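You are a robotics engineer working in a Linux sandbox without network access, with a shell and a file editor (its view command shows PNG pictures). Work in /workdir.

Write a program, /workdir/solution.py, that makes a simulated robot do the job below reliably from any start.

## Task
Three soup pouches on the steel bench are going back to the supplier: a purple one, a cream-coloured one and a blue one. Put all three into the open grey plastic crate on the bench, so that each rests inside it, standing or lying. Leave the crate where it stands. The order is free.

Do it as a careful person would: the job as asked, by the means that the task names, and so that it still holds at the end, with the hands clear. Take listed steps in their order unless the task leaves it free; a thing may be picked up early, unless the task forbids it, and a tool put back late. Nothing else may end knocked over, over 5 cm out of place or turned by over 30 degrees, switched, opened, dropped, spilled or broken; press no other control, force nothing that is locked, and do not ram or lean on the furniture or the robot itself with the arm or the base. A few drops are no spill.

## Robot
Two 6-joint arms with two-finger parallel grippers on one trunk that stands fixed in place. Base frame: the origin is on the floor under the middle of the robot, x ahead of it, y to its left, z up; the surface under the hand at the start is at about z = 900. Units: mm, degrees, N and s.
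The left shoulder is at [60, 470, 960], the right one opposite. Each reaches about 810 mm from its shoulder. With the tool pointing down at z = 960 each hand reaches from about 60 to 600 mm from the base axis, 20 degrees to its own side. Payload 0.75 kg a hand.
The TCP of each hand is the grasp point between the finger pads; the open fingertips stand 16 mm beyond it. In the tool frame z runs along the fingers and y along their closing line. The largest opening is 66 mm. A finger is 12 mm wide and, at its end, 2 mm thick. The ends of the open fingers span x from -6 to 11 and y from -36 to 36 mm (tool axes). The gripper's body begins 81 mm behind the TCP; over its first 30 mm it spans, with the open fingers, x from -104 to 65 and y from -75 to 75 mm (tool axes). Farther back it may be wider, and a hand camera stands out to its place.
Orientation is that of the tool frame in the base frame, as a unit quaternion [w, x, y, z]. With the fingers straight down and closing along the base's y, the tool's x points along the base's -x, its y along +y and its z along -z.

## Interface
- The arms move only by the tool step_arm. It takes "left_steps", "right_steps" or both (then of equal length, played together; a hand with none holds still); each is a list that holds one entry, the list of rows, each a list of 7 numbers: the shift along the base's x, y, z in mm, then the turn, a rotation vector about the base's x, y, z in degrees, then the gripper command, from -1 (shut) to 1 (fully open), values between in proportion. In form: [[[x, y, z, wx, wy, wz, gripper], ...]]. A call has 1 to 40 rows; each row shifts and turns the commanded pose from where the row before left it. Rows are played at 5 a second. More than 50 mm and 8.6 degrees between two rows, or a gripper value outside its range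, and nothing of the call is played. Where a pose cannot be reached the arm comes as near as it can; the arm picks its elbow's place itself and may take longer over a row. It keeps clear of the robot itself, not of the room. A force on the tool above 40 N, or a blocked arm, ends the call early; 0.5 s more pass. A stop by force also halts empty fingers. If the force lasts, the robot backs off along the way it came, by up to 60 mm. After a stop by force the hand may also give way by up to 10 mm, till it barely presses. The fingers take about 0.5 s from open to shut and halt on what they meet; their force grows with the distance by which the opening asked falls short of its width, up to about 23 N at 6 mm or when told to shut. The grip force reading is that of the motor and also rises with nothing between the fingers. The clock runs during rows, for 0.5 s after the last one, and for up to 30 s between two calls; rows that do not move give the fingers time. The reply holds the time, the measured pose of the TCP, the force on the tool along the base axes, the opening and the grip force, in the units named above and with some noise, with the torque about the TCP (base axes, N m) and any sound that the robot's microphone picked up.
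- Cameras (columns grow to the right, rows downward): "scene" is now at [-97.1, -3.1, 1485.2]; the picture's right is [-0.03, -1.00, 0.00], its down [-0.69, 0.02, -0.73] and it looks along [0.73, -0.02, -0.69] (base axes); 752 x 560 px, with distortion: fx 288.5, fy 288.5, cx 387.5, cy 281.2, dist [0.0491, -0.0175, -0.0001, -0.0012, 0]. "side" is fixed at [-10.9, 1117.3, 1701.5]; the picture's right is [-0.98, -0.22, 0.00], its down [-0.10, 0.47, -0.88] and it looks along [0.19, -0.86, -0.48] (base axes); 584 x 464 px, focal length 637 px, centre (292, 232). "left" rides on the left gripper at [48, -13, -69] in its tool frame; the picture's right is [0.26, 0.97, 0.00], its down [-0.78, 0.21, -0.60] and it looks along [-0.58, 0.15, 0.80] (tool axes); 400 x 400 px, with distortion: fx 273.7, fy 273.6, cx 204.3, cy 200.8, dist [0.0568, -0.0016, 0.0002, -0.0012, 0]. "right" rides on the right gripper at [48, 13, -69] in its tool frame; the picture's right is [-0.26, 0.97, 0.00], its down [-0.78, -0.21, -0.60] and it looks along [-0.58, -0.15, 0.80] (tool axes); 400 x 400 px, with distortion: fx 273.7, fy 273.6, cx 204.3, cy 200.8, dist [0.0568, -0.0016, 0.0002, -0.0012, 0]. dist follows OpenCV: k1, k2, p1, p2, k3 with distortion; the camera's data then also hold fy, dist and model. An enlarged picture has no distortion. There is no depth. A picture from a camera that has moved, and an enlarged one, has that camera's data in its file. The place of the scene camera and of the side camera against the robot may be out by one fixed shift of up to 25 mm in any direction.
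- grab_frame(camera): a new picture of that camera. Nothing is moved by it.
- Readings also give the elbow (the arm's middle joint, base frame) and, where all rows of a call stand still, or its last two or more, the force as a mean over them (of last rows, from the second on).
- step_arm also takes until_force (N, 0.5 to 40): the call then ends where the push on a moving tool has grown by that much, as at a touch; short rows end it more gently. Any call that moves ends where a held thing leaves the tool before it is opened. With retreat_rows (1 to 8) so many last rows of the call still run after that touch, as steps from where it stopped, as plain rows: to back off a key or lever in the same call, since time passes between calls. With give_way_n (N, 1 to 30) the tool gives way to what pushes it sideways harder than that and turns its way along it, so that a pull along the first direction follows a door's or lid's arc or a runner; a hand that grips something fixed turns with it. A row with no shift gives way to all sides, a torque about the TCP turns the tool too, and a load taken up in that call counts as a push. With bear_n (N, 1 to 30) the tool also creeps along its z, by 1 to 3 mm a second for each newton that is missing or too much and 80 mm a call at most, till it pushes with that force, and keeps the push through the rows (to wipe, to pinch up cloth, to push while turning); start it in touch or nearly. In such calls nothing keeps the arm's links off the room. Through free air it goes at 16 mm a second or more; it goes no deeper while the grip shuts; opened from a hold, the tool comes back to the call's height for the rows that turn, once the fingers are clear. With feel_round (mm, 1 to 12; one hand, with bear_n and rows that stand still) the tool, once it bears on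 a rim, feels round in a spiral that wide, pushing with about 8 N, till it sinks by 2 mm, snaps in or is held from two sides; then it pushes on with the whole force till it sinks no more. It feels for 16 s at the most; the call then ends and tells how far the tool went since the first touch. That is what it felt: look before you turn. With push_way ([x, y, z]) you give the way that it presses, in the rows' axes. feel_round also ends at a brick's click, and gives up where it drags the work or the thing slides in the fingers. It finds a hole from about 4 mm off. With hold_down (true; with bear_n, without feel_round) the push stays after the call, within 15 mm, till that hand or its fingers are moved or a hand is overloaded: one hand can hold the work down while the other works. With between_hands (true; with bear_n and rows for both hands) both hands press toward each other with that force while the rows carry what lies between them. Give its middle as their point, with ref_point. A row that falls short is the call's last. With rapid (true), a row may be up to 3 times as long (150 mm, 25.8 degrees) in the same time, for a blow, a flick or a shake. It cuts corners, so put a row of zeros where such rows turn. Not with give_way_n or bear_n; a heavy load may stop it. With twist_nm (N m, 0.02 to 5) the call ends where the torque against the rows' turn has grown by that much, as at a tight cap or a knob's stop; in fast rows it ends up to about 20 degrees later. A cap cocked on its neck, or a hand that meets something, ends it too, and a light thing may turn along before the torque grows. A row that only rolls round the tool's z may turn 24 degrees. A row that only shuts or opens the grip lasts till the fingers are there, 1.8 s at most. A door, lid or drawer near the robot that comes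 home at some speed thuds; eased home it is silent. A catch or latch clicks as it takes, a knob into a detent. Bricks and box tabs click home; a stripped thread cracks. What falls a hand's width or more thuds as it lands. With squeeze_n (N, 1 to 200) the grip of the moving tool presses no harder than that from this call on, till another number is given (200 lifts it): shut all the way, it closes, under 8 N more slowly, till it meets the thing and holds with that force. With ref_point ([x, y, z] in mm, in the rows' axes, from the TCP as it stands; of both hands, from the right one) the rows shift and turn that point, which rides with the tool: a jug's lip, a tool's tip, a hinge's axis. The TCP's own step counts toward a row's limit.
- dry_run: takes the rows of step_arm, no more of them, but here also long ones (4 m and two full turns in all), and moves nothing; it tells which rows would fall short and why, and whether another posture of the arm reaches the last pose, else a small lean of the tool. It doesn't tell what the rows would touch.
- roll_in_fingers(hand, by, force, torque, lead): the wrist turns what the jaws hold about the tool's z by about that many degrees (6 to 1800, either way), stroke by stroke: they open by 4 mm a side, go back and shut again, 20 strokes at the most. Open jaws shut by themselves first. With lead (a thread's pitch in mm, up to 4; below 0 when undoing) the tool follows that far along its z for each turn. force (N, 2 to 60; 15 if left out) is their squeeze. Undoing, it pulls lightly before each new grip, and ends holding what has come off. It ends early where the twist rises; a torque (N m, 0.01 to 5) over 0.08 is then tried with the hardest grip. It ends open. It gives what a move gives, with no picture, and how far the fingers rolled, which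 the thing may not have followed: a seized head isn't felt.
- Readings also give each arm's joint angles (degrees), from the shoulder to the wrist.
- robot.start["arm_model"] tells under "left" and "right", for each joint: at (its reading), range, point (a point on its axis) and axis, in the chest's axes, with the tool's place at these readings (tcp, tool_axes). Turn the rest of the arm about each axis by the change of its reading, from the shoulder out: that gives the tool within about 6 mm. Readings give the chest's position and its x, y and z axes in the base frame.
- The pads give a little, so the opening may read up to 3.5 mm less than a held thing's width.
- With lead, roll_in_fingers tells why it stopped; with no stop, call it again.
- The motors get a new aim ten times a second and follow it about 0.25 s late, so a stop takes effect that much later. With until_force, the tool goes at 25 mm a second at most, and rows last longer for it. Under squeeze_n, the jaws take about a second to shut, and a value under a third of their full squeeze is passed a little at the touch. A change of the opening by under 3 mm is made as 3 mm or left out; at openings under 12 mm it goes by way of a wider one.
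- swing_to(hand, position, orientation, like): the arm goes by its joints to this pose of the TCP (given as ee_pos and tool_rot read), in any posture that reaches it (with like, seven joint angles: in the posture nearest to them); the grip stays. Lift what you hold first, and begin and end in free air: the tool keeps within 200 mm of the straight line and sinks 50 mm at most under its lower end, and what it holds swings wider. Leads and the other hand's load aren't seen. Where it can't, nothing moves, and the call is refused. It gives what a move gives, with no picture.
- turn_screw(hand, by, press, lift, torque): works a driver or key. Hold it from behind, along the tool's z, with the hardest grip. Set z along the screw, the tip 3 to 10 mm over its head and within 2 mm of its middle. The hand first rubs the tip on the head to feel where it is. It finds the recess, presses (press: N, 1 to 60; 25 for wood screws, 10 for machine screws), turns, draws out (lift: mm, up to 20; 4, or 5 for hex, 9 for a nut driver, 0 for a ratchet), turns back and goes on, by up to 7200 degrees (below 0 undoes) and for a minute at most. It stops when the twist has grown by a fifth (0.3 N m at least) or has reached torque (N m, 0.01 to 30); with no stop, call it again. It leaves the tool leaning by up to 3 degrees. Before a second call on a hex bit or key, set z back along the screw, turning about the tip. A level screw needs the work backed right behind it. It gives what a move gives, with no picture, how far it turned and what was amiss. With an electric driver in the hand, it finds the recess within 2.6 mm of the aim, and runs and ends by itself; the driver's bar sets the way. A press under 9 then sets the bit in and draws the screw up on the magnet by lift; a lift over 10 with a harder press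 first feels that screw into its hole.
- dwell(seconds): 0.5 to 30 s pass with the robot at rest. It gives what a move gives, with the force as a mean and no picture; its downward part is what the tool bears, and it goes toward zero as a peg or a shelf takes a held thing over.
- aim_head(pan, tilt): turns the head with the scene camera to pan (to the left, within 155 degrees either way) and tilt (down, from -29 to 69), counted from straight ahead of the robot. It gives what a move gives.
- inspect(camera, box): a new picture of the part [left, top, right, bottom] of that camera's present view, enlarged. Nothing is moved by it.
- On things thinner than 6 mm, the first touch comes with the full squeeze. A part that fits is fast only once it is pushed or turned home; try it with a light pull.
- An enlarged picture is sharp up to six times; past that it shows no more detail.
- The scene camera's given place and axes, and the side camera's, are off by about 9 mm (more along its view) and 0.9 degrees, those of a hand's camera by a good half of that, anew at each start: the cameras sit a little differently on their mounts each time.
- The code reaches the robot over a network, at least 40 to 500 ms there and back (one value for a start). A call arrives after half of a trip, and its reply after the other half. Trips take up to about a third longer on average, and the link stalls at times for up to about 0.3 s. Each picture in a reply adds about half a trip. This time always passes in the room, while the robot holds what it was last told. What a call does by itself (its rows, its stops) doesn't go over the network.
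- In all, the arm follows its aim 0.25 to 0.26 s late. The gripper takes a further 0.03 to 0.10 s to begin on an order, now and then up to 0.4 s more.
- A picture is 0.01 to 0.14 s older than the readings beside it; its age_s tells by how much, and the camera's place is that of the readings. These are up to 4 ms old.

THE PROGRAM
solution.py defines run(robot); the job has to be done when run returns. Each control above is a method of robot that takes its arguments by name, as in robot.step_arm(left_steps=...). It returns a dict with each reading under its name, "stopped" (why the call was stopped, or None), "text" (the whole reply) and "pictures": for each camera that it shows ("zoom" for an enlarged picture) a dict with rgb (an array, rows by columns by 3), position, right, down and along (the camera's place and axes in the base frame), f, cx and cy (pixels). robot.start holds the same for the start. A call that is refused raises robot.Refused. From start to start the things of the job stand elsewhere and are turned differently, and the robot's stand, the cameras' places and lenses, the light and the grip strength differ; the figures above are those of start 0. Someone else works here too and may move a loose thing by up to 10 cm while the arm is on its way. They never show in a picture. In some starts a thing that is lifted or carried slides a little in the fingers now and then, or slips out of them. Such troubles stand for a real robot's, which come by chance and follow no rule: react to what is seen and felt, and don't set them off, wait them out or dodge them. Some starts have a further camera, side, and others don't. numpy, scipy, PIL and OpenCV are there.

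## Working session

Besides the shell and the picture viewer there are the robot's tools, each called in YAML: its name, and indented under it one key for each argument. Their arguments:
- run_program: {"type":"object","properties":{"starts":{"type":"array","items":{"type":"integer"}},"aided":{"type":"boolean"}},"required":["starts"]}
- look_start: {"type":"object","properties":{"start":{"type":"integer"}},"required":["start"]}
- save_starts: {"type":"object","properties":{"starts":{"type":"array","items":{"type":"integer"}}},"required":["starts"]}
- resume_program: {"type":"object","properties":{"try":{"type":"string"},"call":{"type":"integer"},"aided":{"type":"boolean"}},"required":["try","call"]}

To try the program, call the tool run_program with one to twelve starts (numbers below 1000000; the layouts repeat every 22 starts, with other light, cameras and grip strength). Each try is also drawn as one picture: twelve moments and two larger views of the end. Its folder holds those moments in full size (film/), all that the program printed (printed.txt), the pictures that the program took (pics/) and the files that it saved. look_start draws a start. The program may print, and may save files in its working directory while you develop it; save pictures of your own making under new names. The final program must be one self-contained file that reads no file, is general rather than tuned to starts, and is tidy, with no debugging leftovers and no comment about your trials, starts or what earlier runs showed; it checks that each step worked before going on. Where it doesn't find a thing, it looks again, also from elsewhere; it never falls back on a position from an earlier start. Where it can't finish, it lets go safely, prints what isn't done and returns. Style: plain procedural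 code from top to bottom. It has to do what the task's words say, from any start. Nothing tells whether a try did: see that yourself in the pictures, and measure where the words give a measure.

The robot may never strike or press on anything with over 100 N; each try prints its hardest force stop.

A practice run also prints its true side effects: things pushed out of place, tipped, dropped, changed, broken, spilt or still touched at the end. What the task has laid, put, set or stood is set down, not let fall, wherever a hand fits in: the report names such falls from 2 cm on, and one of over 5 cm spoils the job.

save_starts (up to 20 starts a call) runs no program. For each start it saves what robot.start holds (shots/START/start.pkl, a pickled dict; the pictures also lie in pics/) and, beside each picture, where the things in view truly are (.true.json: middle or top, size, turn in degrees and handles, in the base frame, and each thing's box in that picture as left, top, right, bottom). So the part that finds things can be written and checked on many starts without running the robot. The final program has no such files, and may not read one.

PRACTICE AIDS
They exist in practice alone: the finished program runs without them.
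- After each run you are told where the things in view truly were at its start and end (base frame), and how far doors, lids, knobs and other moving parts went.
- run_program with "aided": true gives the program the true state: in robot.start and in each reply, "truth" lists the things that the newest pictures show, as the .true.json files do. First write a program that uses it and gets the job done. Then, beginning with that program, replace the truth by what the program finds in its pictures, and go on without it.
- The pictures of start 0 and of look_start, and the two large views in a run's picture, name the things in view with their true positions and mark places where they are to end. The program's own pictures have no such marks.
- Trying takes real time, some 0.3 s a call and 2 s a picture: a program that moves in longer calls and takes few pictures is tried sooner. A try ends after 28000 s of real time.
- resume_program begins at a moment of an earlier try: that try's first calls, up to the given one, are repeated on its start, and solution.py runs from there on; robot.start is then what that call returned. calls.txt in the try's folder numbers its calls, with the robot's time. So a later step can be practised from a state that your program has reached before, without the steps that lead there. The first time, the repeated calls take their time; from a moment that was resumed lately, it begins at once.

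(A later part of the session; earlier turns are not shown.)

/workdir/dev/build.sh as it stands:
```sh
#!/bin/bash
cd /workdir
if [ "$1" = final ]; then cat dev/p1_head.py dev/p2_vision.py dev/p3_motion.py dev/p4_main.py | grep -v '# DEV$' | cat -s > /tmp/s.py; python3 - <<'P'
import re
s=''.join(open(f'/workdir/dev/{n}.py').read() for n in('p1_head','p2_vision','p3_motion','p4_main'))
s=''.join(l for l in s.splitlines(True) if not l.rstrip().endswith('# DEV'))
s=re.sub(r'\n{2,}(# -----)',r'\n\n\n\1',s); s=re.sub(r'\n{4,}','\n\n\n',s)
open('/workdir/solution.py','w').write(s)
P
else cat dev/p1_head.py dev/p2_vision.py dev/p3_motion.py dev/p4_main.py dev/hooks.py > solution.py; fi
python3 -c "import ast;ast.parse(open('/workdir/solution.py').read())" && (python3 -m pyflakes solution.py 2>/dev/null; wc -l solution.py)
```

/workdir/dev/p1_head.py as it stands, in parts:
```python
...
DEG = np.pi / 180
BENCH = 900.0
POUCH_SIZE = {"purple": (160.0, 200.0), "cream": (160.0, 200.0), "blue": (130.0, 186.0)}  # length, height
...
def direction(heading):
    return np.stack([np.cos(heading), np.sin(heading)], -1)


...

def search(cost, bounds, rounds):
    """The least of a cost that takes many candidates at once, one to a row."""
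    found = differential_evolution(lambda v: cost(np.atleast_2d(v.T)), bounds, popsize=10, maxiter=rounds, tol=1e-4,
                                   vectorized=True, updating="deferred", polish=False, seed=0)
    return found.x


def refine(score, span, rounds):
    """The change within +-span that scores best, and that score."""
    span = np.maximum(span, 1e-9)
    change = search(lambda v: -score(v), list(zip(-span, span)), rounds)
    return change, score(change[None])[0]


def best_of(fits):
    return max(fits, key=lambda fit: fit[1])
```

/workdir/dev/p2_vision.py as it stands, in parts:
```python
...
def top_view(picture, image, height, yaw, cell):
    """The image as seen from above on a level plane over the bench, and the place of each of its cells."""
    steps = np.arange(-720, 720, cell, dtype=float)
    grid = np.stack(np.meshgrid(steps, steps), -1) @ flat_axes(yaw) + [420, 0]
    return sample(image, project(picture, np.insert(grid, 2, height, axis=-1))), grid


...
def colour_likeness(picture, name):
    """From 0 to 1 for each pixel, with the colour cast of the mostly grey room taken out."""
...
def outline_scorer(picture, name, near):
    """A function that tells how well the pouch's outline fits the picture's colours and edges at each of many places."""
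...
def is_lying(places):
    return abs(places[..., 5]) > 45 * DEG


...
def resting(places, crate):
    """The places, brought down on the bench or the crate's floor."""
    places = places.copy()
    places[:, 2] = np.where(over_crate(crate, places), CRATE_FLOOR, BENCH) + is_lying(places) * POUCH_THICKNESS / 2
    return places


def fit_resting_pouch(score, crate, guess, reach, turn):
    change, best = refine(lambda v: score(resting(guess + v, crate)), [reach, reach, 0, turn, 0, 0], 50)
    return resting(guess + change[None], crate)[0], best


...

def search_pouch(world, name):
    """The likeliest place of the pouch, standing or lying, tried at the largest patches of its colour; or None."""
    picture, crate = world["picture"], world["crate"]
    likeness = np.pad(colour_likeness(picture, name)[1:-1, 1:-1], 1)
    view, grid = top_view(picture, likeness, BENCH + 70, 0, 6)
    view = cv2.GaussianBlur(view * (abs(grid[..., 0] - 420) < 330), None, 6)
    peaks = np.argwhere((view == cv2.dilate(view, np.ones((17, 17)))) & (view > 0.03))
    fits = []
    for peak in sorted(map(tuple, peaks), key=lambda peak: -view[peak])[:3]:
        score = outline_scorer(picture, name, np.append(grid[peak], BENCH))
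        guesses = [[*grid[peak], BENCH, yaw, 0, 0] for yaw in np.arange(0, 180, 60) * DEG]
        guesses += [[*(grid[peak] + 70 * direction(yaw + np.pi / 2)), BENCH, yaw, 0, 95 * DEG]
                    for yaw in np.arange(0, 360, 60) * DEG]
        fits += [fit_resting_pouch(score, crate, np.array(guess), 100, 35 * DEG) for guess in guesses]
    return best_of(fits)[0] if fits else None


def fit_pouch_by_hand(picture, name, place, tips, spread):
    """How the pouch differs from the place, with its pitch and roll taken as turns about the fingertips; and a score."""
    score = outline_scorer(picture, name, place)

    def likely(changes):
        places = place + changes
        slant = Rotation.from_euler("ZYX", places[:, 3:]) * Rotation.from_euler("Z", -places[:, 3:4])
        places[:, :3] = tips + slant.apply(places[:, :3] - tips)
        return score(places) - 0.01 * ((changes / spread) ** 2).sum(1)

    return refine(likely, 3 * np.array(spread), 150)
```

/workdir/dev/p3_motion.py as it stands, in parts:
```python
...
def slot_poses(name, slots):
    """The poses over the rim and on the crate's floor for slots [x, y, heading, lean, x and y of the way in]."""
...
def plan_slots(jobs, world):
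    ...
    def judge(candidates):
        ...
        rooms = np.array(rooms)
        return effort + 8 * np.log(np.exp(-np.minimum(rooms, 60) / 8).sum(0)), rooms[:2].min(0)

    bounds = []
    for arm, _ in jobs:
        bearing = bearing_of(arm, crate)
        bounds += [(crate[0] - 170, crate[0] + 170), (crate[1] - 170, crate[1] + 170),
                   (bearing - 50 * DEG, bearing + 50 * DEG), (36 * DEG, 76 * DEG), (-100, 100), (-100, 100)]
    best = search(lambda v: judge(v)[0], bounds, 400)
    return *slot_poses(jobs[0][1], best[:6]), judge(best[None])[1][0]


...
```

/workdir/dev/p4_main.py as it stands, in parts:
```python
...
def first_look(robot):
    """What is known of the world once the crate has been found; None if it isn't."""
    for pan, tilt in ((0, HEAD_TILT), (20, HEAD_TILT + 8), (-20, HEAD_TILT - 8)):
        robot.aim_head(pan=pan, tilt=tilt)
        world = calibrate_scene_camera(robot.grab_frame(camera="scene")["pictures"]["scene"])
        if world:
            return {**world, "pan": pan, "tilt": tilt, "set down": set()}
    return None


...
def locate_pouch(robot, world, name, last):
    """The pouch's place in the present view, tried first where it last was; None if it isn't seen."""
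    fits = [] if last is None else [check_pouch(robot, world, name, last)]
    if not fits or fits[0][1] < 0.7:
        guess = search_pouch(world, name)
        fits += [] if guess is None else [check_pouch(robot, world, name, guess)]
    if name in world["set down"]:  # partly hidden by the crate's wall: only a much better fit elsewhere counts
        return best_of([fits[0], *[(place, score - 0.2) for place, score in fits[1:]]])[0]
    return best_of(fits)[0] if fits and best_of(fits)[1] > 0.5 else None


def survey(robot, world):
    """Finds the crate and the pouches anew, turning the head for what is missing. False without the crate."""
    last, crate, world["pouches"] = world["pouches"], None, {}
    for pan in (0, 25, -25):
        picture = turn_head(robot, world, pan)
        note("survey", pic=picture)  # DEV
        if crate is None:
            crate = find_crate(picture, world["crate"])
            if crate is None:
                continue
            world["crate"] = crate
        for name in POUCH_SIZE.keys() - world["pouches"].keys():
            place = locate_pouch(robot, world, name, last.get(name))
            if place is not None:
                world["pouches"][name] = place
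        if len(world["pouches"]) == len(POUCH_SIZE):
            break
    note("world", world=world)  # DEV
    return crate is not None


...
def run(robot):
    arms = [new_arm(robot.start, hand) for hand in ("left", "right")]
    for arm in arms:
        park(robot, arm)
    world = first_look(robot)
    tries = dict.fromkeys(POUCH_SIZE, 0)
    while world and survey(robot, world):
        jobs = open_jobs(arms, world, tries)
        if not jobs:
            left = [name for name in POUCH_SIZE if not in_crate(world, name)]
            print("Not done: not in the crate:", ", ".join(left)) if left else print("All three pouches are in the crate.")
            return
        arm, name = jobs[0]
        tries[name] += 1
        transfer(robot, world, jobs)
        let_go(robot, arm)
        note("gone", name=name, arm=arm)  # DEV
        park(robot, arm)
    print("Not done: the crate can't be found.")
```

View /workdir/runs/008_start5/pics/006_scene.png

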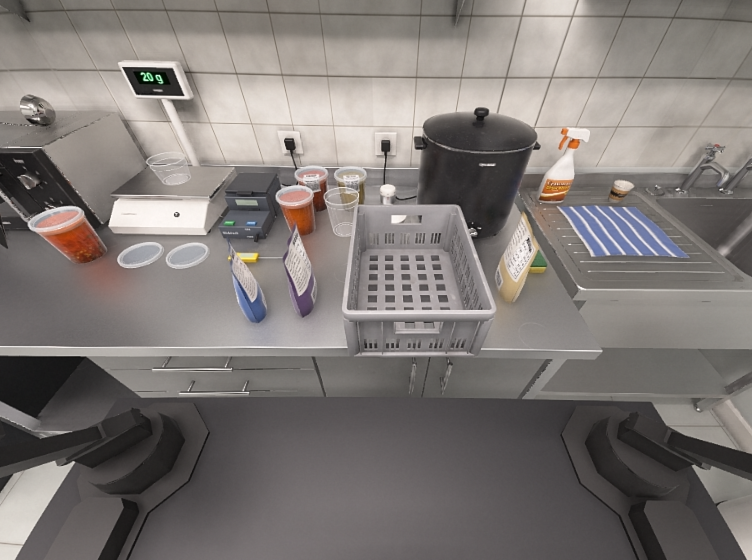

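View /workdir/runs/008_start2/film.png

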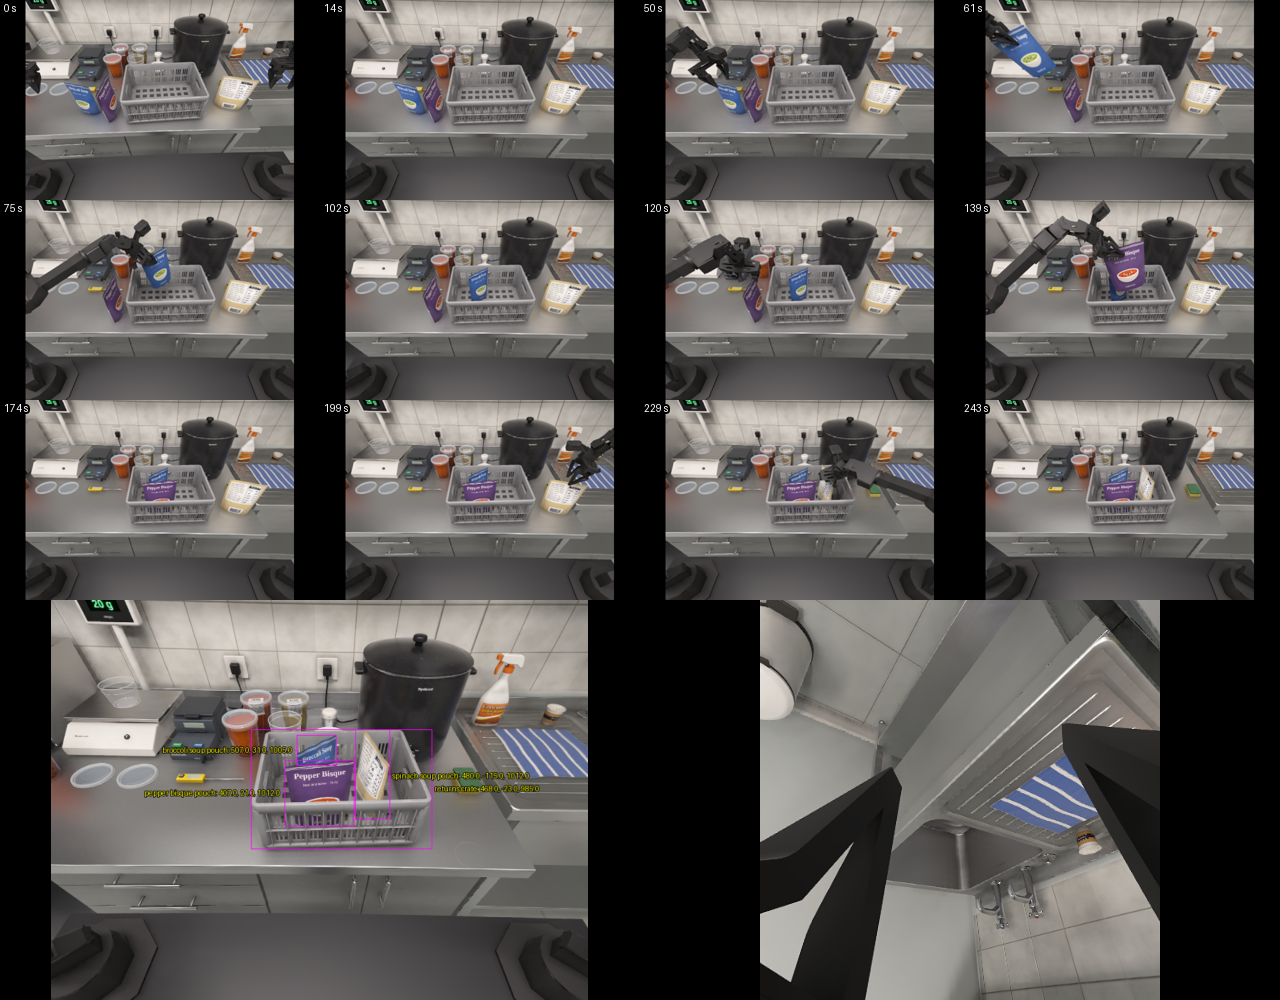

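```bash
cd /workdir/dev && python3 - <<'P'
import re
def sub(f,a,b):
    s=open(f).read(); assert s.count(a)==1,(f,a,s.count(a)); open(f,'w').write(s.replace(a,b))
sub('p1_head.py','def search(cost, bounds, rounds):','def search(cost, bounds, rounds, seed=0):')
sub('p1_head.py','polish=False, seed=0)','polish=False, seed=seed)')
sub('p2_vision.py','''    change, best = refine(lambda v: score(resting(guess + v, crate)), [reach, reach, 0, turn, 0, 0], 50)
    return resting(guess + change[None], crate)[0], best
''','''    """The best place near the guess and its score, marked down if lying, as any flat patch looks much like that."""
    change, best = refine(lambda v: score(resting(guess + v, crate)), [reach, reach, 0, turn, 0, 0], 50)
    return resting(guess + change[None], crate)[0], best - 0.15 * is_lying(guess)
''')
s=open('p2_vision.py').read()
a=s.index('def search_pouch'); b=s.index('def fit_pouch_by_hand')
s=s[:a]+'''def search_pouch(world, name, last):
    """The likeliest place of the pouch, tried at the largest patches of its colour; or None.

    One that was seen before may have been moved or have fallen: it is sought round its last place and the crate.
    """
    picture, crate = world["picture"], world["crate"]
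    likeness = np.pad(colour_likeness(picture, name)[1:-1, 1:-1], 1)
    view, grid = top_view(picture, likeness, BENCH + 70, 0, 6)
    if last is None:
        region = abs(grid[..., 0] - 420) < 330
    else:
        region = np.linalg.norm(grid[..., None, :] - [last[:2], crate[:2]], axis=-1).min(-1) < 330
    view = cv2.GaussianBlur(view * region, None, 6)
    peaks = np.argwhere((view == cv2.dilate(view, np.ones((17, 17)))) & (view > 0.03))
    fits = []
    for peak in sorted(map(tuple, peaks), key=lambda peak: -view[peak])[:3]:
        score = outline_scorer(picture, name, np.append(grid[peak], BENCH))
        guesses = [[*grid[peak], BENCH, yaw, 0, 0] for yaw in np.arange(0, 180, 60) * DEG]
        if last is not None:
            guesses += [[*(grid[peak] + 70 * direction(yaw + np.pi / 2)), BENCH, yaw, 0, 95 * DEG]
                        for yaw in np.arange(0, 360, 60) * DEG]
        fits += [fit_resting_pouch(score, crate, np.array(guess), 100, 35 * DEG) for guess in guesses]
    return best_of(fits)[0] if fits else None


'''+s[b:]
open('p2_vision.py','w').write(s)
sub('p3_motion.py','''    best = search(lambda v: judge(v)[0], bounds, 400)
    return *slot_poses(jobs[0][1], best[:6]), judge(best[None])[1][0]
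''','''    plans = np.array([search(lambda v: judge(v)[0], bounds, 300, seed) for seed in range(3)])
    costs, rooms = judge(plans)
    return *slot_poses(jobs[0][1], plans[costs.argmin(), :6]), rooms[costs.argmin()]
''')
sub('p4_main.py','guess = search_pouch(world, name)','guess = search_pouch(world, name, last)')
sub('p4_main.py','''    last, crate, world["pouches"] = world["pouches"], None, {}
''','''    world["last seen"].update(world["pouches"])
    crate, world["pouches"] = None, {}
''')
sub('p4_main.py','''        for name in POUCH_SIZE.keys() - world["pouches"].keys():
            place = locate_pouch(robot, world, name, last.get(name))
''','''        for name in [name for name in POUCH_SIZE if name not in world["pouches"]]:
            place = locate_pouch(robot, world, name, world["last seen"].get(name))
''')
sub('p4_main.py','"tilt": tilt, "set down": set()}','"tilt": tilt, "last seen": {}, "set down": set()}')
sub('p4_main.py','''            print("Not done: not in the crate:", ", ".join(left)) if left else print("All three pouches are in the crate.")
''','''            print("Not done, as not in the crate: " + ", ".join(left) if left else "All three pouches are in the crate.")
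''')
P
./build.sh; cd /workdir; (OMP_NUM_THREADS=1 python3 dev/t_plan.py 6 7 8 9 & OMP_NUM_THREADS=1 python3 dev/t_plan.py 11 12 13 14; wait)
```

```text
971 solution.py
6 b look [(-42, 0, 50), (42, 0, 63)] pickL20 overL62 room 33 way 37 | p look [(-42, 0, 37), (42, 0, 37)] pickL20 overL72 room 38 way 39 | c look [(-42, 0, 23), (42, 0, 65)] pickL20 overL67 room 46 way 38 26s
11 p look [(42, 0, 40)] pickL20 overL74 room 37 way 39 | b look [(-42, 0, 0), (42, 8, 3)] pickL20 overL65 room 36 way 36 | c look [(-42, 0, 41)] pickL20 overL59 room 32 way 29 27s
7 p look [(-42, 0, 66), (42, 0, 52)] pickL20 overL58 room 43 way 39 | b look [(-42, 0, 50), (42, 0, 36)] pickL20 overL54 room 43 way 36 | c look [(-42, 0, 66), (42, 0, 27)] pickL20 overL58 room 51 way 39 25s
12 b look [(-42, 0, 66), (42, 0, 60)] pickL20 overL57 room 56 way 38 | p look [(-42, 8, 24), (42, 16, 14)] pickL20 overL57 room 50 way 38 | c look [(42, 0, 49), (-42, 0, -9)] pickL20 overL51 room 53 way 39 26s
13 b look [(-42, 0, 50), (42, 0, 66)] pickL20 overL64 room 46 way 31 | p look [(-42, 0, 27)] pickL20 overL74 room 44 way 17 | c look [(42, 0, 49), (-42, 0, -7)] pickL20 overL50 room 51 way 39 24s
8 b look [(-42, 0, 4), (42, 0, 61)] pickL20 overL58 room 40 way 39 | p look [(-42, 0, 28), (42, 8, -9)] pickL20 overL71 room 35 way 37 | c look [(42, 16, 32), (-42, 24, 7)] pickL25 overL67 room 43 way 37 28s
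14 b look [(-42, 0, 19), (42, 0, 63)] pickL20 overL70 room 43 way 39 | p look [(42, 0, 28)] pickL20 overL68 room 43 way 37 | c look [(-42, 0, 34), (42, 0, 66)] pickL20 overL55 room 40 way 39 23s
9 b look [(-42, 0, 28), (42, 0, 66)] pickL20 overL61 room 39 way 37 | p look [(-42, 0, 19), (42, 8, 7)] pickL20 overL71 room 38 way 38 | c look [(-42, 0, 43), (42, 0, 65)] pickL20 overL65 room 52 way 39 25s
```

run_program:
  starts: [6,7,8,9,11,12]
  aided: true

```text
start 6: the program ran to its end; ended at 237 s after 106 calls; force stops 0; side effects: none; picture: runs/009_start6/film.png
truly, at the start (base frame, mm): pepper bisque pouch middle [402.0, 267.0, 1000.0], turned 149.0 degrees; returns crate middle [490.0, -60.0, 985.0], turned -174.0 degrees; spinach soup pouch middle [415.0, -370.0, 1000.0], turned -30.0 degrees; broccoli soup pouch middle [344.0, 486.0, 993.0], turned 95.0 degrees; thermometer key middle [630.0, 520.0, 919.0], slid to -0.0 (shut 0.0, open 2.0); probe thermometer middle [630.0, 430.0, 909.0], turned -90.0 degrees; sponge middle [628.0, -390.0, 916.0]
truly, at the end (base frame, mm): pepper bisque pouch middle [386.0, -41.0, 1012.0], turned 124.0 degrees; returns crate middle [490.0, -60.0, 985.0], turned -174.0 degrees; spinach soup pouch middle [497.0, -135.0, 1012.0], turned 26.0 degrees; broccoli soup pouch middle [489.0, -27.0, 1005.0], turned 145.0 degrees
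truly, parts that move: thermometer key slides from 0 (shut) to 2 (open) mm: -0 at the start, -0 to -0 on the way, -0 at the end; printer switch turns from -24 (shut) to 24 (open) degrees: -24 at the start, -24 to -24 on the way, -24 at the end; print key slides from 0 (shut) to 2 (open) mm: -0 at the start, -0 to -0 on the way, -0 at the end; feed key slides from 0 (shut) to 2 (open) mm: -0 at the start, -0 to -0 on the way, -0 at the end; top bench drawer unit drawer slides from 0 (shut) to 635 (open) mm: 0 at the start, 0 to 0 on the way, 0 at the end; soup kettle heat dial turns from 210 (shut) to 0 (open) degrees: 140 at the start, 140 to 140 on the way, 140 at the end
ne    purple (377 -26 1154 -55 46) w66.0 F9 | ahead 18 aside -1 down 142 dyaw -1 tilt 0 foot 912
t166  crate    s0.67 err(0 11 0)
t166  check   purple s0.70 (388 -33 912 -57 0) err(2 8 0 -1) tilt0
t166  check   cream s0.82 (398 -349 900 149 0) err(-17 21 0 -1) tilt0
t166  check   blue s0.52 (491 -18 912 -34 0) err(2 9 0 1) tilt0
t166  check   blue s0.40 (520 70 912 24 0) err(31 97 0 59) tilt0
t166  world    purple(388 -33 912 -57 0) cream(398 -349 900 149 0) blue(491 -18 912 -34 0) shift(-2 -4 14)
t175  look    cream s0.86 (378 -289 1139 -73 1) change(12 -24 4 -2 0 0) err(-5 -2 4 -3) tilt0
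t175  plan    cream (414 -374 1058 -33 20)(502 -133 1256 23 57)(502 -133 1070 23 48) room 28
t185  crate    s0.67 err(4 4 0)
t185  check   cream s0.79 (402 -356 900 149 0) err(-13 14 0 -1) tilt0
t185  pre     cream s0.79 moved 1
t191  shut    cream (413 -376 1058 -33 20) w12.5 F14 | ahead -1 aside 3 down 57 dyaw 3 tilt 1 foot 900
t193  lift    cream (411 -375 1085 -33 19) w12.5 F15 | ahead -2 aside 3 down 58 dyaw 4 tilt 1 foot 926
t198  way      (475 -260 1269 6 45) w12.5 F27 | ahead 11 aside 3 down 57 dyaw 3 tilt 11 foot 1099
t201  way      (503 -153 1266 23 55) w12.5 F23 | ahead 13 aside 3 down 57 dyaw 3 tilt 11 foot 1095
t202  way      (503 -131 1252 23 55) w12.5 F29 | ahead 12 aside 3 down 57 dyaw 3 tilt 10 foot 1082
t202  crate    s0.60 err(4 4 0)
t202  held    cream s0.97 change(5 8 3 3 -11 -2) (503 -131 1252 23 55) w12.5 F29 | ahead 12 aside 3 down 57 dyaw 3 tilt 10 foot 1083
t210  descend cream (503 -132 1172 23 50) w12.5 F22 | ahead 7 aside 3 down 59 dyaw 3 tilt 5 foot 1006
t212  descend cream (497 -138 1090 23 46) w12.5 F17 | ahead 2 aside 2 down 59 dyaw 3 tilt 0 foot 930
t214  step     went 7.0 above 16 foot 923
t215  step     went 6.2 above 10 foot 917
t216  step     went 5.0 above 5 foot 912
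t217  step     went 0.0 above 5 foot 912
t217  touch   cream (498 -138 1072 23 47) w12.5 F18 | ahead 1 aside 3 down 60 dyaw 3 tilt 0 foot 912
t226  gone    cream (476 -149 1153 23 46) w66.0 F7 | ahead 24 aside 4 down 141 dyaw 3 tilt 0 foot 912
t233  crate    s0.63 err(4 4 0)
t233  check   purple s0.71 (391 -39 912 -57 0) err(5 2 0 -1) tilt0
t233  check   cream s0.86 (502 -133 912 26 0) err(5 2 0 0) tilt0
t233  check   blue s0.50 (495 -25 912 -34 0) err(6 2 0 1) tilt0
t233  check   blue s0.40 (526 62 912 25 0) err(37 89 0 60) tilt0
t233  world    purple(391 -39 912 -57 0) cream(502 -133 912 26 0) blue(495 -25 912 -34 0) shift(1 -11 14)
All three pouches are in the crate.

start 7: the program ran to its end; ended at 243 s after 107 calls; force stops 0; side effects: none; picture: runs/009_start7/film.png
truly, at the start (base frame, mm): pepper bisque pouch middle [271.0, 341.0, 1000.0], turned -97.0 degrees; returns crate middle [381.0, -68.0, 985.0], turned 162.0 degrees; spinach soup pouch middle [381.0, -441.0, 1000.0], turned -88.0 degrees; broccoli soup pouch middle [430.0, 359.0, 993.0], turned -4.0 degrees; thermometer key middle [530.0, 470.0, 919.0], slid to -0.0 (shut 0.0, open 2.0); sponge middle [528.0, -440.0, 916.0]; probe thermometer middle [530.0, 380.0, 909.0], turned -90.0 degrees; tub lid middle [545.0, 620.0, 904.0], turned -90.0 degrees; printer switch middle [620.0, 430.0, 918.0], turned to -24.0 degrees (shut -24.0, open 24.0); feed key middle [649.0, 445.0, 954.0], slid to -0.0 (shut 0.0, open 2.0); print key middle [649.0, 515.0, 954.0], slid to -0.0 (shut 0.0, open 2.0); soup kettle heat dial middle [618.0, -270.0, 952.0], turned to 140.0 degrees (shut 210.0, open 0.0)
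truly, at the end (base frame, mm): pepper bisque pouch middle [304.0, -75.0, 1012.0], turned -59.0 degrees; returns crate middle [381.0, -68.0, 985.0], turned 162.0 degrees; spinach soup pouch middle [503.0, -116.0, 1012.0], turned -119.0 degrees; broccoli soup pouch middle [376.0, -3.0, 1005.0], turned -42.0 degrees
truly, parts that move: thermometer key slides from 0 (shut) to 2 (open) mm: -0 at the start, -0 to -0 on the way, -0 at the end; printer switch turns from -24 (shut) to 24 (open) degrees: -24 at the start, -24 to -24 on the way, -24 at the end; feed key slides from 0 (shut) to 2 (open) mm: -0 at the start, -0 to -0 on the way, -0 at the end; print key slides from 0 (shut) to 2 (open) mm: -0 at the start, -0 to -0 on the way, -0 at the end; soup kettle heat dial turns from 210 (shut) to 0 (open) degrees: 140 at the start, 140 to 140 on the way, 140 at the end; top bench drawer unit drawer slides from 0 (shut) to 635 (open) mm: 0 at the start, 0 to 0 on the way, 0 at the end; shop scale tare button slides from 0 (shut) to 2 (open) mm: -0 at the start, -0 to -0 on the way, -0 at the end; printer cover turns from 0 (shut) to 100 (open) degrees: -0 at the start, -0 to -0 on the way, -0 at the end
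 blue (373 -9 1067 -43 47) w14.0 F21 | ahead 0 aside 5 down 57 dyaw 1 tilt 5 foot 911
t165  gone    blue (355 8 1150 -44 46) w66.0 F11 | ahead 23 aside 6 down 145 dyaw 2 tilt 0 foot 912
t173  crate    s0.72 err(10 -1 1)
t173  check   purple s0.95 (316 -77 912 -58 0) err(12 -1 0 1) tilt0
t173  check   cream s1.19 (401 -448 900 91 0) err(20 -7 0 -1) tilt0
t173  check   blue s0.86 (388 -4 912 -41 0) err(12 -1 0 1) tilt0
t173  world    purple(316 -77 912 -58 0) cream(401 -448 900 91 0) blue(388 -4 912 -41 0) shift(-7 -5 29)
t181  look    cream s1.07 (355 -499 1140 49 0) change(-19 5 -2 -3 -4 -2) err(1 -2 -2 -3) tilt0
t181  plan    cream (382 -439 1058 89 20)(489 -101 1256 64 61)(491 -97 1070 64 48) room 50
t189  crate    s0.72 err(4 0 1)
t189  check   cream s1.13 (395 -447 900 91 0) err(14 -6 0 -1) tilt0
t189  pre     cream s1.13 moved 0
t195  shut    cream (382 -439 1055 88 21) w14.6 F9 | ahead -2 aside 1 down 55 dyaw 4 tilt 0 foot 900
t196  lift    cream (381 -441 1090 89 21) w14.6 F16 | ahead -1 aside 2 down 55 dyaw 3 tilt 0 foot 934
t200  way      (413 -343 1273 76 41) w14.3 F28 | ahead 8 aside -3 down 62 dyaw 2 tilt 6 foot 1103
t204  way      (462 -189 1278 68 53) w14.3 F26 | ahead 11 aside -5 down 64 dyaw 1 tilt 8 foot 1104
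t206  way      (492 -101 1256 64 60) w14.3 F17 | ahead 14 aside -4 down 64 dyaw 1 tilt 8 foot 1082
t206  crate    s0.65 err(4 1 1)
t206  held    cream s1.07 change(-2 17 0 0 -4 -2) (492 -101 1256 64 60) w14.3 F17 | ahead 13 aside -5 down 64 dyaw 1 tilt 8 foot 1083
t214  descend cream (502 -114 1172 63 54) w14.3 F25 | ahead 6 aside -2 down 65 dyaw 3 tilt 5 foot 1004
t217  descend cream (495 -115 1105 63 47) w14.3 F13 | ahead -1 aside -2 down 64 dyaw 3 tilt 10 foot 929
t218  step     went 8.2 above 25 foot 920
t219  step     went 9.6 above 15 foot 911
t220  step     went 4.5 above 11 foot 909
t222  step     went 5.8 above 5 foot 911
t223  step     went 0.1 above 5 foot 911
t223  touch   cream (495 -115 1077 63 48) w14.3 F16 | ahead 5 aside -0 down 63 dyaw 4 tilt 5 foot 911
t232  gone    cream (485 -135 1150 64 46) w66.0 F8 | ahead 25 aside -8 down 138 dyaw -3 tilt 0 foot 912
t241  crate    s0.66 err(5 1 1)
t241  check   purple s0.96 (310 -75 912 -58 0) err(6 0 0 1) tilt0
t241  check   cream s1.06 (511 -115 912 64 0) err(8 1 0 3) tilt0
t241  check   blue s0.86 (381 -2 912 -40 0) err(5 1 0 2) tilt0
t241  world    purple(310 -75 912 -58 0) cream(511 -115 912 64 0) blue(381 -2 912 -40 0) shift(-12 -3 29)
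All three pouches are in the crate.

start 8: the program ran to its end; ended at 267 s after 114 calls; force stops 0; side effects: none; picture: runs/009_start8/film.png
truly, at the start (base frame, mm): pepper bisque pouch middle [381.0, 185.0, 1000.0], turned 174.0 degrees; returns crate middle [488.0, -38.0, 985.0], turned 7.0 degrees; spinach soup pouch middle [557.0, -352.0, 1000.0], turned -178.0 degrees; broccoli soup pouch middle [410.0, 394.0, 993.0], turned -96.0 degrees; sponge middle [628.0, -490.0, 916.0]; thermometer key middle [630.0, 420.0, 919.0], slid to -0.0 (shut 0.0, open 2.0); probe thermometer middle [630.0, 330.0, 909.0], turned -90.0 degrees; tub lid middle [645.0, 570.0, 904.0], turned -90.0 degrees
truly, at the end (base frame, mm): pepper bisque pouch middle [363.0, -40.0, 1012.0], turned 107.0 degrees; returns crate middle [488.0, -38.0, 985.0], turned 7.0 degrees; spinach soup pouch middle [542.0, -98.0, 1012.0], turned -165.0 degrees; broccoli soup pouch middle [464.0, 8.0, 1005.0], turned -27.0 degrees
truly, parts that move: thermometer key slides from 0 (shut) to 2 (open) mm: -0 at the start, -0 to -0 on the way, -0 at the end; print key slides from 0 (shut) to 2 (open) mm: -0 at the start, -0 to -0 on the way, -0 at the end; feed key slides from 0 (shut) to 2 (open) mm: -0 at the start, -0 to -0 on the way, -0 at the end; printer switch turns from -24 (shut) to 24 (open) degrees: -24 at the start, -24 to -24 on the way, -24 at the end; shop scale tare button slides from 0 (shut) to 2 (open) mm: -0 at the start, -0 to -0 on the way, -0 at the end; top bench drawer unit drawer slides from 0 (shut) to 635 (open) mm: 0 at the start, 0 to 0 on the way, 0 at the end; soup kettle heat dial turns from 210 (shut) to 0 (open) degrees: 140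 at the start, 140 to 140 on the way, 140 at the end
own 127 dyaw 1 tilt 0 foot 912
t187  crate    s0.66 err(-6 -1 0)
t187  check   purple s0.72 (357 -40 912 -75 0) err(-6 0 0 -2) tilt0
t187  check   cream s1.12 (553 -354 900 2 0) err(-4 -2 0 0) tilt0
t187  check   blue s0.59 (459 9 912 -27 0) err(-5 1 0 0) tilt0
t187  check   blue s0.59 (459 9 912 -26 0) err(-5 1 0 1) tilt0
t187  world    purple(357 -40 912 -75 0) cream(553 -354 900 2 0) blue(459 9 912 -27 0) shift(3 -5 5)
t198  look    cream s0.95 (486 -418 1139 43 8) change(7 -8 5 -2 -2 0) err(3 -10 5 -3) tilt0
t198  plan    cream (564 -362 1058 -1 25)(517 -103 1256 14 66)(546 -97 1070 14 48) room 46
t207  crate    s0.65 err(-4 -3 0)
t207  check   cream s1.10 (555 -356 900 2 0) err(-2 -4 0 0) tilt0
t207  pre     cream s1.10 moved 0
t215  shut    cream (563 -362 1064 -1 23) w12.2 F2 | ahead -6 aside -1 down 63 dyaw 4 tilt 2 foot 900
t216  lift    cream (563 -362 1082 -1 24) w12.2 F24 | ahead -6 aside -1 down 63 dyaw 4 tilt 2 foot 917
t220  way      (544 -228 1257 11 53) w12.2 F22 | ahead 13 aside -5 down 67 dyaw 3 tilt 14 foot 1074
t223  way      (522 -149 1269 13 62) w12.2 F19 | ahead 13 aside -7 down 67 dyaw 1 tilt 11 foot 1087
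t224  way      (520 -98 1254 14 65) w12.2 F3 | ahead 17 aside -8 down 68 dyaw 2 tilt 15 foot 1069
t224  crate    s0.63 err(-4 -3 0)
t224  held    cream s0.76 change(4 -6 -4 -1 -12 -1) (520 -98 1254 14 65) w12.2 F3 | ahead 17 aside -8 down 68 dyaw 2 tilt 15 foot 1069
t232  descend cream (522 -92 1194 14 59) w12.2 F5 | ahead 9 aside -8 down 68 dyaw 1 tilt 8 foot 1015
t235  descend cream (539 -89 1108 14 47) w12.2 F27 | ahead -5 aside -7 down 68 dyaw 2 tilt 4 foot 935
t236  step     went 7.5 above 26 foot 928
t238  step     went 13.1 above 13 foot 914
t239  step     went 6.7 above 6 foot 911
t240  step     went 0.7 above 5 foot 912
t240  touch   cream (541 -89 1080 15 48) w11.9 F22 | ahead -2 aside -8 down 68 dyaw 1 tilt 1 foot 912
t250  gone    cream (522 -90 1152 14 50) w66.1 F20 | ahead 17 aside -12 down 140 dyaw 1 tilt 0 foot 912
t256  crate    s0.64 err(-4 -3 0)
t256  check   purple s0.69 (358 -42 912 -74 0) err(-5 -2 0 -1) tilt0
t256  check   purple s0.69 (359 -42 912 105 0) err(-4 -2 0 -2) tilt0
t256  check   cream s0.84 (537 -100 912 14 0) err(-5 -2 0 -1) tilt0
t256  check   blue s0.51 (460 7 912 -26 0) err(-4 -1 0 1) tilt0
t256  check   blue s0.48 (603 31 912 85 0) err(139 23 0 -68) tilt0
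t256  world    purple(358 -42 912 -74 0) cream(537 -100 912 14 0) blue(460 7 912 -26 0) shift(5 -7 5)
All three pouches are in the crate.

start 9: the program ran to its end; ended at 290 s after 112 calls; force stops 0; side effects: none; picture: runs/009_start9/film.png
truly, at the start (base frame, mm): pepper bisque pouch middle [385.0, 175.0, 1000.0], turned -22.0 degrees; returns crate middle [421.0, -106.0, 985.0], turned -2.0 degrees; spinach soup pouch middle [384.0, -382.0, 1000.0], turned 147.0 degrees; broccoli soup pouch middle [394.0, 471.0, 993.0], turned 108.0 degrees; thermometer key middle [580.0, 470.0, 919.0], slid to -0.0 (shut 0.0, open 2.0); sponge middle [578.0, -440.0, 916.0]; probe thermometer middle [580.0, 380.0, 909.0], turned -90.0 degrees; tub lid middle [595.0, 620.0, 904.0], turned -90.0 degrees; printer switch middle [670.0, 430.0, 918.0], turned to -24.0 degrees (shut -24.0, open 24.0); feed key middle [699.0, 445.0, 954.0], slid to -0.0 (shut 0.0, open 2.0)
truly, at the end (base frame, mm): pepper bisque pouch middle [305.0, -63.0, 1012.0], turned -86.0 degrees; returns crate middle [421.0, -106.0, 985.0], turned -2.0 degrees; spinach soup pouch middle [487.0, -168.0, 1012.0], turned -161.0 degrees; broccoli soup pouch middle [422.0, -46.0, 1005.0], turned 144.0 degrees
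truly, parts that move: thermometer key slides from 0 (shut) to 2 (open) mm: -0 at the start, -0 to -0 on the way, -0 at the end; printer switch turns from -24 (shut) to 24 (open) degrees: -24 at the start, -24 to -24 on the way, -24 at the end; feed key slides from 0 (shut) to 2 (open) mm: -0 at the start, -0 to -0 on the way, -0 at the end; print key slides from 0 (shut) to 2 (open) mm: -0 at the start, -0 to -0 on the way, -0 at the end; shop scale tare button slides from 0 (shut) to 2 (open) mm: -0 at the start, -0 to -0 on the way, -0 at the end; top bench drawer unit drawer slides from 0 (shut) to 635 (open) mm: 0 at the start, 0 to 0 on the way, 0 at the end; soup kettle heat dial turns from 210 (shut) to 0 (open) degrees: 140 at the start, 140 to 140 on the way, 140 at the end
d -2 aside -4 down 144 dyaw -7 tilt 0 foot 912
t209  crate    s0.70 err(-1 -5 0)
t209  check   purple s0.67 (307 -72 912 -85 0) err(2 -9 0 1) tilt0
t209  check   purple s0.88 (305 -68 912 94 0) err(0 -5 0 0) tilt0
t209  check   cream s0.76 (363 -372 900 144 0) err(-21 10 0 -3) tilt0
t209  check   blue s0.47 (422 -51 912 -36 0) err(0 -5 0 0) tilt0
t209  check   blue s0.43 (502 6 912 13 0) err(80 52 0 49) tilt0
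t209  world    purple(305 -68 912 94 0) cream(363 -372 900 144 0) blue(422 -51 912 -36 0) shift(-21 -2 17)
t224  look    cream s1.06 (349 -309 1139 -78 1) change(13 -19 2 2 0 -2) err(-8 -10 2 -2) tilt0
t224  plan    cream (379 -394 1058 -35 20)(480 -175 1256 17 50)(480 -175 1070 17 44) room 47
t234  crate    s0.70 err(2 -10 -1)
t234  check   cream s0.71 (368 -378 900 144 0) err(-16 4 0 -3) tilt0
t234  pre     cream s0.71 moved 1
t241  shut    cream (378 -396 1057 -35 20) w13.2 F10 | ahead -4 aside -1 down 57 dyaw 4 tilt 1 foot 900
t243  lift    cream (377 -395 1089 -35 20) w13.2 F17 | ahead -3 aside -1 down 57 dyaw 4 tilt 1 foot 931
t248  way      (432 -323 1266 -6 38) w13.2 F28 | ahead 3 aside -1 down 60 dyaw 4 tilt 4 foot 1101
t250  way      (451 -265 1282 3 43) w13.2 F31 | ahead 8 aside -1 down 60 dyaw 4 tilt 9 foot 1111
t253  way      (481 -173 1258 16 49) w13.2 F28 | ahead 9 aside -2 down 60 dyaw 4 tilt 10 foot 1085
t253  crate    s0.65 err(3 -10 0)
t253  held    cream s1.13 change(-4 -10 2 2 -14 -4) (481 -173 1258 16 49) w13.2 F28 | ahead 9 aside -2 down 60 dyaw 4 tilt 10 foot 1086
t259  descend cream (491 -157 1175 17 45) w13.2 F24 | ahead 4 aside -3 down 61 dyaw 3 tilt 6 foot 1006
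t262  descend cream (486 -160 1090 17 41) w13.2 F19 | ahead 1 aside -4 down 61 dyaw 3 tilt 2 foot 926
t263  step     went 8.7 above 13 foot 918
t265  step     went 6.8 above 6 foot 911
t267  step     went 0.3 above 6 foot 911
t267  touch   cream (486 -161 1074 17 42) w12.8 F22 | ahead -1 aside -4 down 61 dyaw 2 tilt 1 foot 911
t277  gone    cream (465 -168 1162 17 42) w66.0 F6 | ahead 21 aside -6 down 150 dyaw 2 tilt 0 foot 912
t283  crate    s0.65 err(3 -11 -1)
t283  check   purple s0.91 (309 -73 912 93 0) err(4 -10 0 -1) tilt0
t283  check   cream s1.02 (490 -180 912 19 0) err(3 -12 0 0) tilt0
t283  check   blue s0.43 (425 -56 912 -35 0) err(3 -10 0 1) tilt0
t283  check   blue s0.44 (533 -83 912 90 0) err(111 -37 0 -54) tilt0
t283  world    purple(309 -73 912 93 0) cream(490 -180 912 19 0) blue(425 -56 912 -35 0) shift(-18 -7 17)
All three pouches are in the crate.

start 11: the program ran to its end; ended at 311 s after 137 calls; force stops 6, the hardest at 40 N; side effects: none; picture: runs/009_start11/film.png
truly, at the start (base frame, mm): pepper bisque pouch middle [368.0, 219.0, 1000.0], turned 63.0 degrees; returns crate middle [497.0, -72.0, 985.0], turned -172.0 degrees; spinach soup pouch middle [442.0, -344.0, 1000.0], turned -93.0 degrees; broccoli soup pouch middle [515.0, 394.0, 993.0], turned 3.0 degrees; sponge middle [628.0, -490.0, 916.0]; thermometer key middle [630.0, 420.0, 919.0], slid to -0.0 (shut 0.0, open 2.0); probe thermometer middle [630.0, 330.0, 909.0], turned -90.0 degrees; tub lid middle [645.0, 570.0, 904.0], turned -90.0 degrees
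truly, at the end (base frame, mm): pepper bisque pouch middle [466.0, -24.0, 1012.0], turned 143.0 degrees; returns crate middle [497.0, -72.0, 985.0], turned -172.0 degrees; spinach soup pouch middle [563.0, -131.0, 1012.0], turned -166.0 degrees; broccoli soup pouch middle [376.0, -61.0, 1005.0], turned -70.0 degrees
truly, parts that move: thermometer key slides from 0 (shut) to 2 (open) mm: -0 at the start, -0 to -0 on the way, -0 at the end; printer switch turns from -24 (shut) to 24 (open) degrees: -24 at the start, -24 to -24 on the way, -24 at the end; feed key slides from 0 (shut) to 2 (open) mm: -0 at the start, -0 to -0 on the way, -0 at the end; soup kettle heat dial turns from 210 (shut) to 0 (open) degrees: 140 at the start, 140 to 140 on the way, 140 at the end; print key slides from 0 (shut) to 2 (open) mm: -0 at the start, -0 to -0 on the way, -0 at the end; shop scale tare button slides from 0 (shut) to 2 (open) mm: -0 at the start, -0 to -0 on the way, -0 at the end; top bench drawer unit drawer slides from 0 (shut) to 635 (open) mm: 0 at the start, 0 to 0 on the way, 0 at the end; printer cover turns from 0 (shut) to 100 (open) degrees: -0 at the start, -0 to -0 on the way, -0 at the end
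yaw -0 tilt 0 foot 912
t228  crate    s0.71 err(6 4 0)
t228  check   purple s0.70 (473 -21 912 -36 0) err(7 3 0 1) tilt0
t228  check   purple s0.49 (609 10 912 93 0) err(143 34 0 -50) tilt0
t228  check   cream s1.04 (451 -342 900 85 0) err(9 2 0 -2) tilt0
t228  check   blue s0.82 (383 -58 912 -69 0) err(7 3 0 1) tilt0
t228  world    purple(473 -21 912 -36 0) cream(451 -342 900 85 0) blue(383 -58 912 -69 0) shift(0 2 5)
t242  look    cream s1.19 (401 -388 1139 43 0) change(-13 -9 1 3 1 1) err(-4 -7 1 1) tilt0
t242  plan    cream (438 -347 1058 88 20)(517 -141 1256 15 60)(570 -131 1070 15 48) room 39
t251  crate    s0.70 err(2 1 0)
t251  check   cream s0.99 (446 -345 900 86 0) err(4 -1 0 -1) tilt0
t251  pre     cream s0.99 moved 2
t257  shut    cream (439 -346 1054 88 20) w13.4 F18 | ahead 3 aside -1 down 54 dyaw -1 tilt 1 foot 900
t259  lift    cream (438 -348 1084 88 20) w13.4 F20 | ahead 3 aside -1 down 54 dyaw -1 tilt 1 foot 930
t264  way      (489 -336 1201 39 34) w13.4 F11 | ahead 7 aside 2 down 53 dyaw -2 tilt 4 foot 1042
t267  way      (501 -248 1286 20 49) w13.3 F34 | ahead 7 aside 0 down 56 dyaw -1 tilt 4 foot 1125
t269  way      (518 -138 1254 15 58) w13.3 F34 | ahead 8 aside 1 down 57 dyaw -0 tilt 4 foot 1092
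t269  crate    s0.66 err(2 1 0)
t269  held    cream s0.98 change(9 5 1 -1 -8 -3) (518 -138 1254 15 58) w13.3 F34 | ahead 8 aside 1 down 57 dyaw -0 tilt 4 foot 1092
t277  descend cream (524 -138 1189 16 54) w13.2 F13 | ahead 4 aside 1 down 58 dyaw -1 tilt 1 foot 1031
t280  descend cream (558 -135 1106 15 47) w13.2 F8 | ahead -3 aside 1 down 58 dyaw -1 tilt 8 foot 939
t281  step     went 8.0 above 28 foot 931
t282  step     went 8.8 above 20 foot 922
t284  step     went 8.0 above 12 foot 914
t285  step     went 7.9 above 4 foot 911
t286  step     went 4.4 above -1 foot 912
t288  step     went 0.2 above -1 foot 912
t288  touch   cream (561 -135 1069 15 48) w13.0 F25 | ahead 3 aside 2 down 57 dyaw -1 tilt 1 foot 912
t298  gone    cream (540 -140 1132 15 45) w65.9 F10 | ahead 24 aside 3 down 120 dyaw -1 tilt 0 foot 912
t304  crate    s0.68 err(2 1 0)
t304  check   purple s0.61 (470 -23 912 -36 0) err(4 1 0 1) tilt0
t304  check   purple s0.44 (509 51 912 18 0) err(43 75 0 55) tilt0
t304  check   cream s0.97 (566 -130 912 15 0) err(3 1 0 1) tilt0
t304  check   blue s0.83 (379 -60 912 -70 0) err(3 1 0 0) tilt0
t304  world    purple(470 -23 912 -36 0) cream(566 -130 912 15 0) blue(379 -60 912 -70 0) shift(-4 -1 5)
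All three pouches are in the crate.

start 12: the program ran to its end; ended at 300 s after 127 calls; force stops 0; side effects: none; picture: runs/009_start12/film.png
truly, at the start (base frame, mm): pepper bisque pouch middle [484.0, 263.0, 1000.0], turned -14.0 degrees; returns crate middle [438.0, -21.0, 985.0], turned 95.0 degrees; spinach soup pouch middle [444.0, -398.0, 1000.0], turned 122.0 degrees; broccoli soup pouch middle [378.0, 359.0, 993.0], turned 5.0 degrees; thermometer key middle [630.0, 520.0, 919.0], slid to -0.0 (shut 0.0, open 2.0); probe thermometer middle [630.0, 430.0, 909.0], turned -90.0 degrees; sponge middle [628.0, -390.0, 916.0]
truly, at the end (base frame, mm): pepper bisque pouch middle [368.0, 42.0, 1012.0], turned -72.0 degrees; returns crate middle [438.0, -21.0, 985.0], turned 95.0 degrees; spinach soup pouch middle [435.0, -116.0, 1012.0], turned -153.0 degrees; broccoli soup pouch middle [475.0, 44.0, 1005.0], turned -59.0 degrees
truly, parts that move: thermometer key slides from 0 (shut) to 2 (open) mm: -0 at the start, -0 to -0 on the way, -0 at the end; printer switch turns from -24 (shut) to 24 (open) degrees: -24 at the start, -24 to -24 on the way, -24 at the end; feed key slides from 0 (shut) to 2 (open) mm: -0 at the start, -0 to -0 on the way, -0 at the end; top bench drawer unit drawer slides from 0 (shut) to 635 (open) mm: 0 at the start, 0 to 0 on the way, 0 at the end; print key slides from 0 (shut) to 2 (open) mm: -0 at the start, -0 to -0 on the way, -0 at the end; soup kettle heat dial turns from 210 (shut) to 0 (open) degrees: 140 at the start, 140 to 140 on the way, 140 at the end
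6 foot 910
t213  step     went 0.8 above 16 foot 910
t214  step     went 0.7 above 15 foot 910
t214  touch   purple (375 27 1097 -78 47) w11.8 F20 | ahead -6 aside -2 down 75 dyaw -0 tilt 9 foot 910
t224  gone    purple (369 49 1165 -78 47) w65.7 F9 | ahead 6 aside -3 down 153 dyaw 6 tilt 0 foot 912
t232  crate    s0.75 err(-9 -10 0)
t232  check   purple s0.91 (361 34 912 -75 0) err(-7 -8 0 -3) tilt0
t232  check   cream s0.83 (434 -410 900 122 0) err(-10 -12 0 0) tilt0
t232  check   blue s0.74 (469 36 912 -60 0) err(-6 -8 0 -1) tilt0
t232  world    purple(361 34 912 -75 0) cream(434 -410 900 122 0) blue(469 36 912 -60 0) shift(0 -3 16)
t241  look    cream s1.17 (445 -345 1137 -100 1) change(10 14 4 -1 0 -1) err(1 3 4 -1) tilt0
t241  plan    cream (447 -399 1058 -59 20)(440 -120 1256 27 50)(440 -120 1070 27 44) room 57
t253  crate    s0.75 err(-6 -7 0)
t253  check   cream s0.84 (437 -407 900 122 0) err(-7 -9 0 0) tilt0
t253  pre     cream s0.84 moved 0
t259  shut    cream (446 -401 1060 -58 20) w12.5 F13 | ahead -5 aside 0 down 60 dyaw 0 tilt 1 foot 900
t260  lift    cream (444 -398 1085 -58 20) w12.5 F22 | ahead -4 aside 1 down 60 dyaw 0 tilt 1 foot 925
t266  way      (451 -275 1256 1 39) w12.5 F16 | ahead 3 aside -1 down 61 dyaw 0 tilt 5 foot 1088
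t268  way      (446 -221 1275 9 45) w12.5 F31 | ahead 4 aside -0 down 62 dyaw 0 tilt 5 foot 1106
t271  way      (440 -117 1255 27 48) w11.0 F17 | ahead 1 aside -1 down 66 dyaw -1 tilt 2 foot 1086
t271  crate    s0.69 err(-6 -7 0)
t271  held    cream s1.26 change(-6 -5 2 0 -3 -1) (440 -117 1255 27 48) w11.0 F17 | ahead 1 aside -1 down 66 dyaw -1 tilt 2 foot 1086
t276  descend cream (451 -106 1180 26 45) w9.9 F25 | ahead -4 aside -0 down 71 dyaw -0 tilt 2 foot 1006
t279  descend cream (447 -109 1098 27 41) w9.9 F23 | ahead -8 aside -0 down 71 dyaw 0 tilt 6 foot 919
t280  step     went 8.5 above 12 foot 911
t282  step     went 1.0 above 11 foot 911
t282  touch   cream (446 -111 1089 27 42) w9.9 F20 | ahead -7 aside 1 down 71 dyaw 0 tilt 5 foot 911
t291  gone    cream (426 -120 1160 27 42) w65.7 F5 | ahead 10 aside -0 down 148 dyaw 0 tilt 0 foot 912
t298  crate    s0.68 err(-7 -6 0)
t298  check   purple s0.88 (363 37 912 -75 0) err(-5 -5 0 -3) tilt0
t298  check   cream s0.98 (430 -123 912 28 0) err(-5 -7 0 1) tilt0
t298  check   blue s0.72 (472 39 912 -60 0) err(-3 -5 0 -1) tilt0
t298  world    purple(363 37 912 -75 0) cream(430 -123 912 28 0) blue(472 39 912 -60 0) shift(2 0 16)
All three pouches are in the crate.
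```

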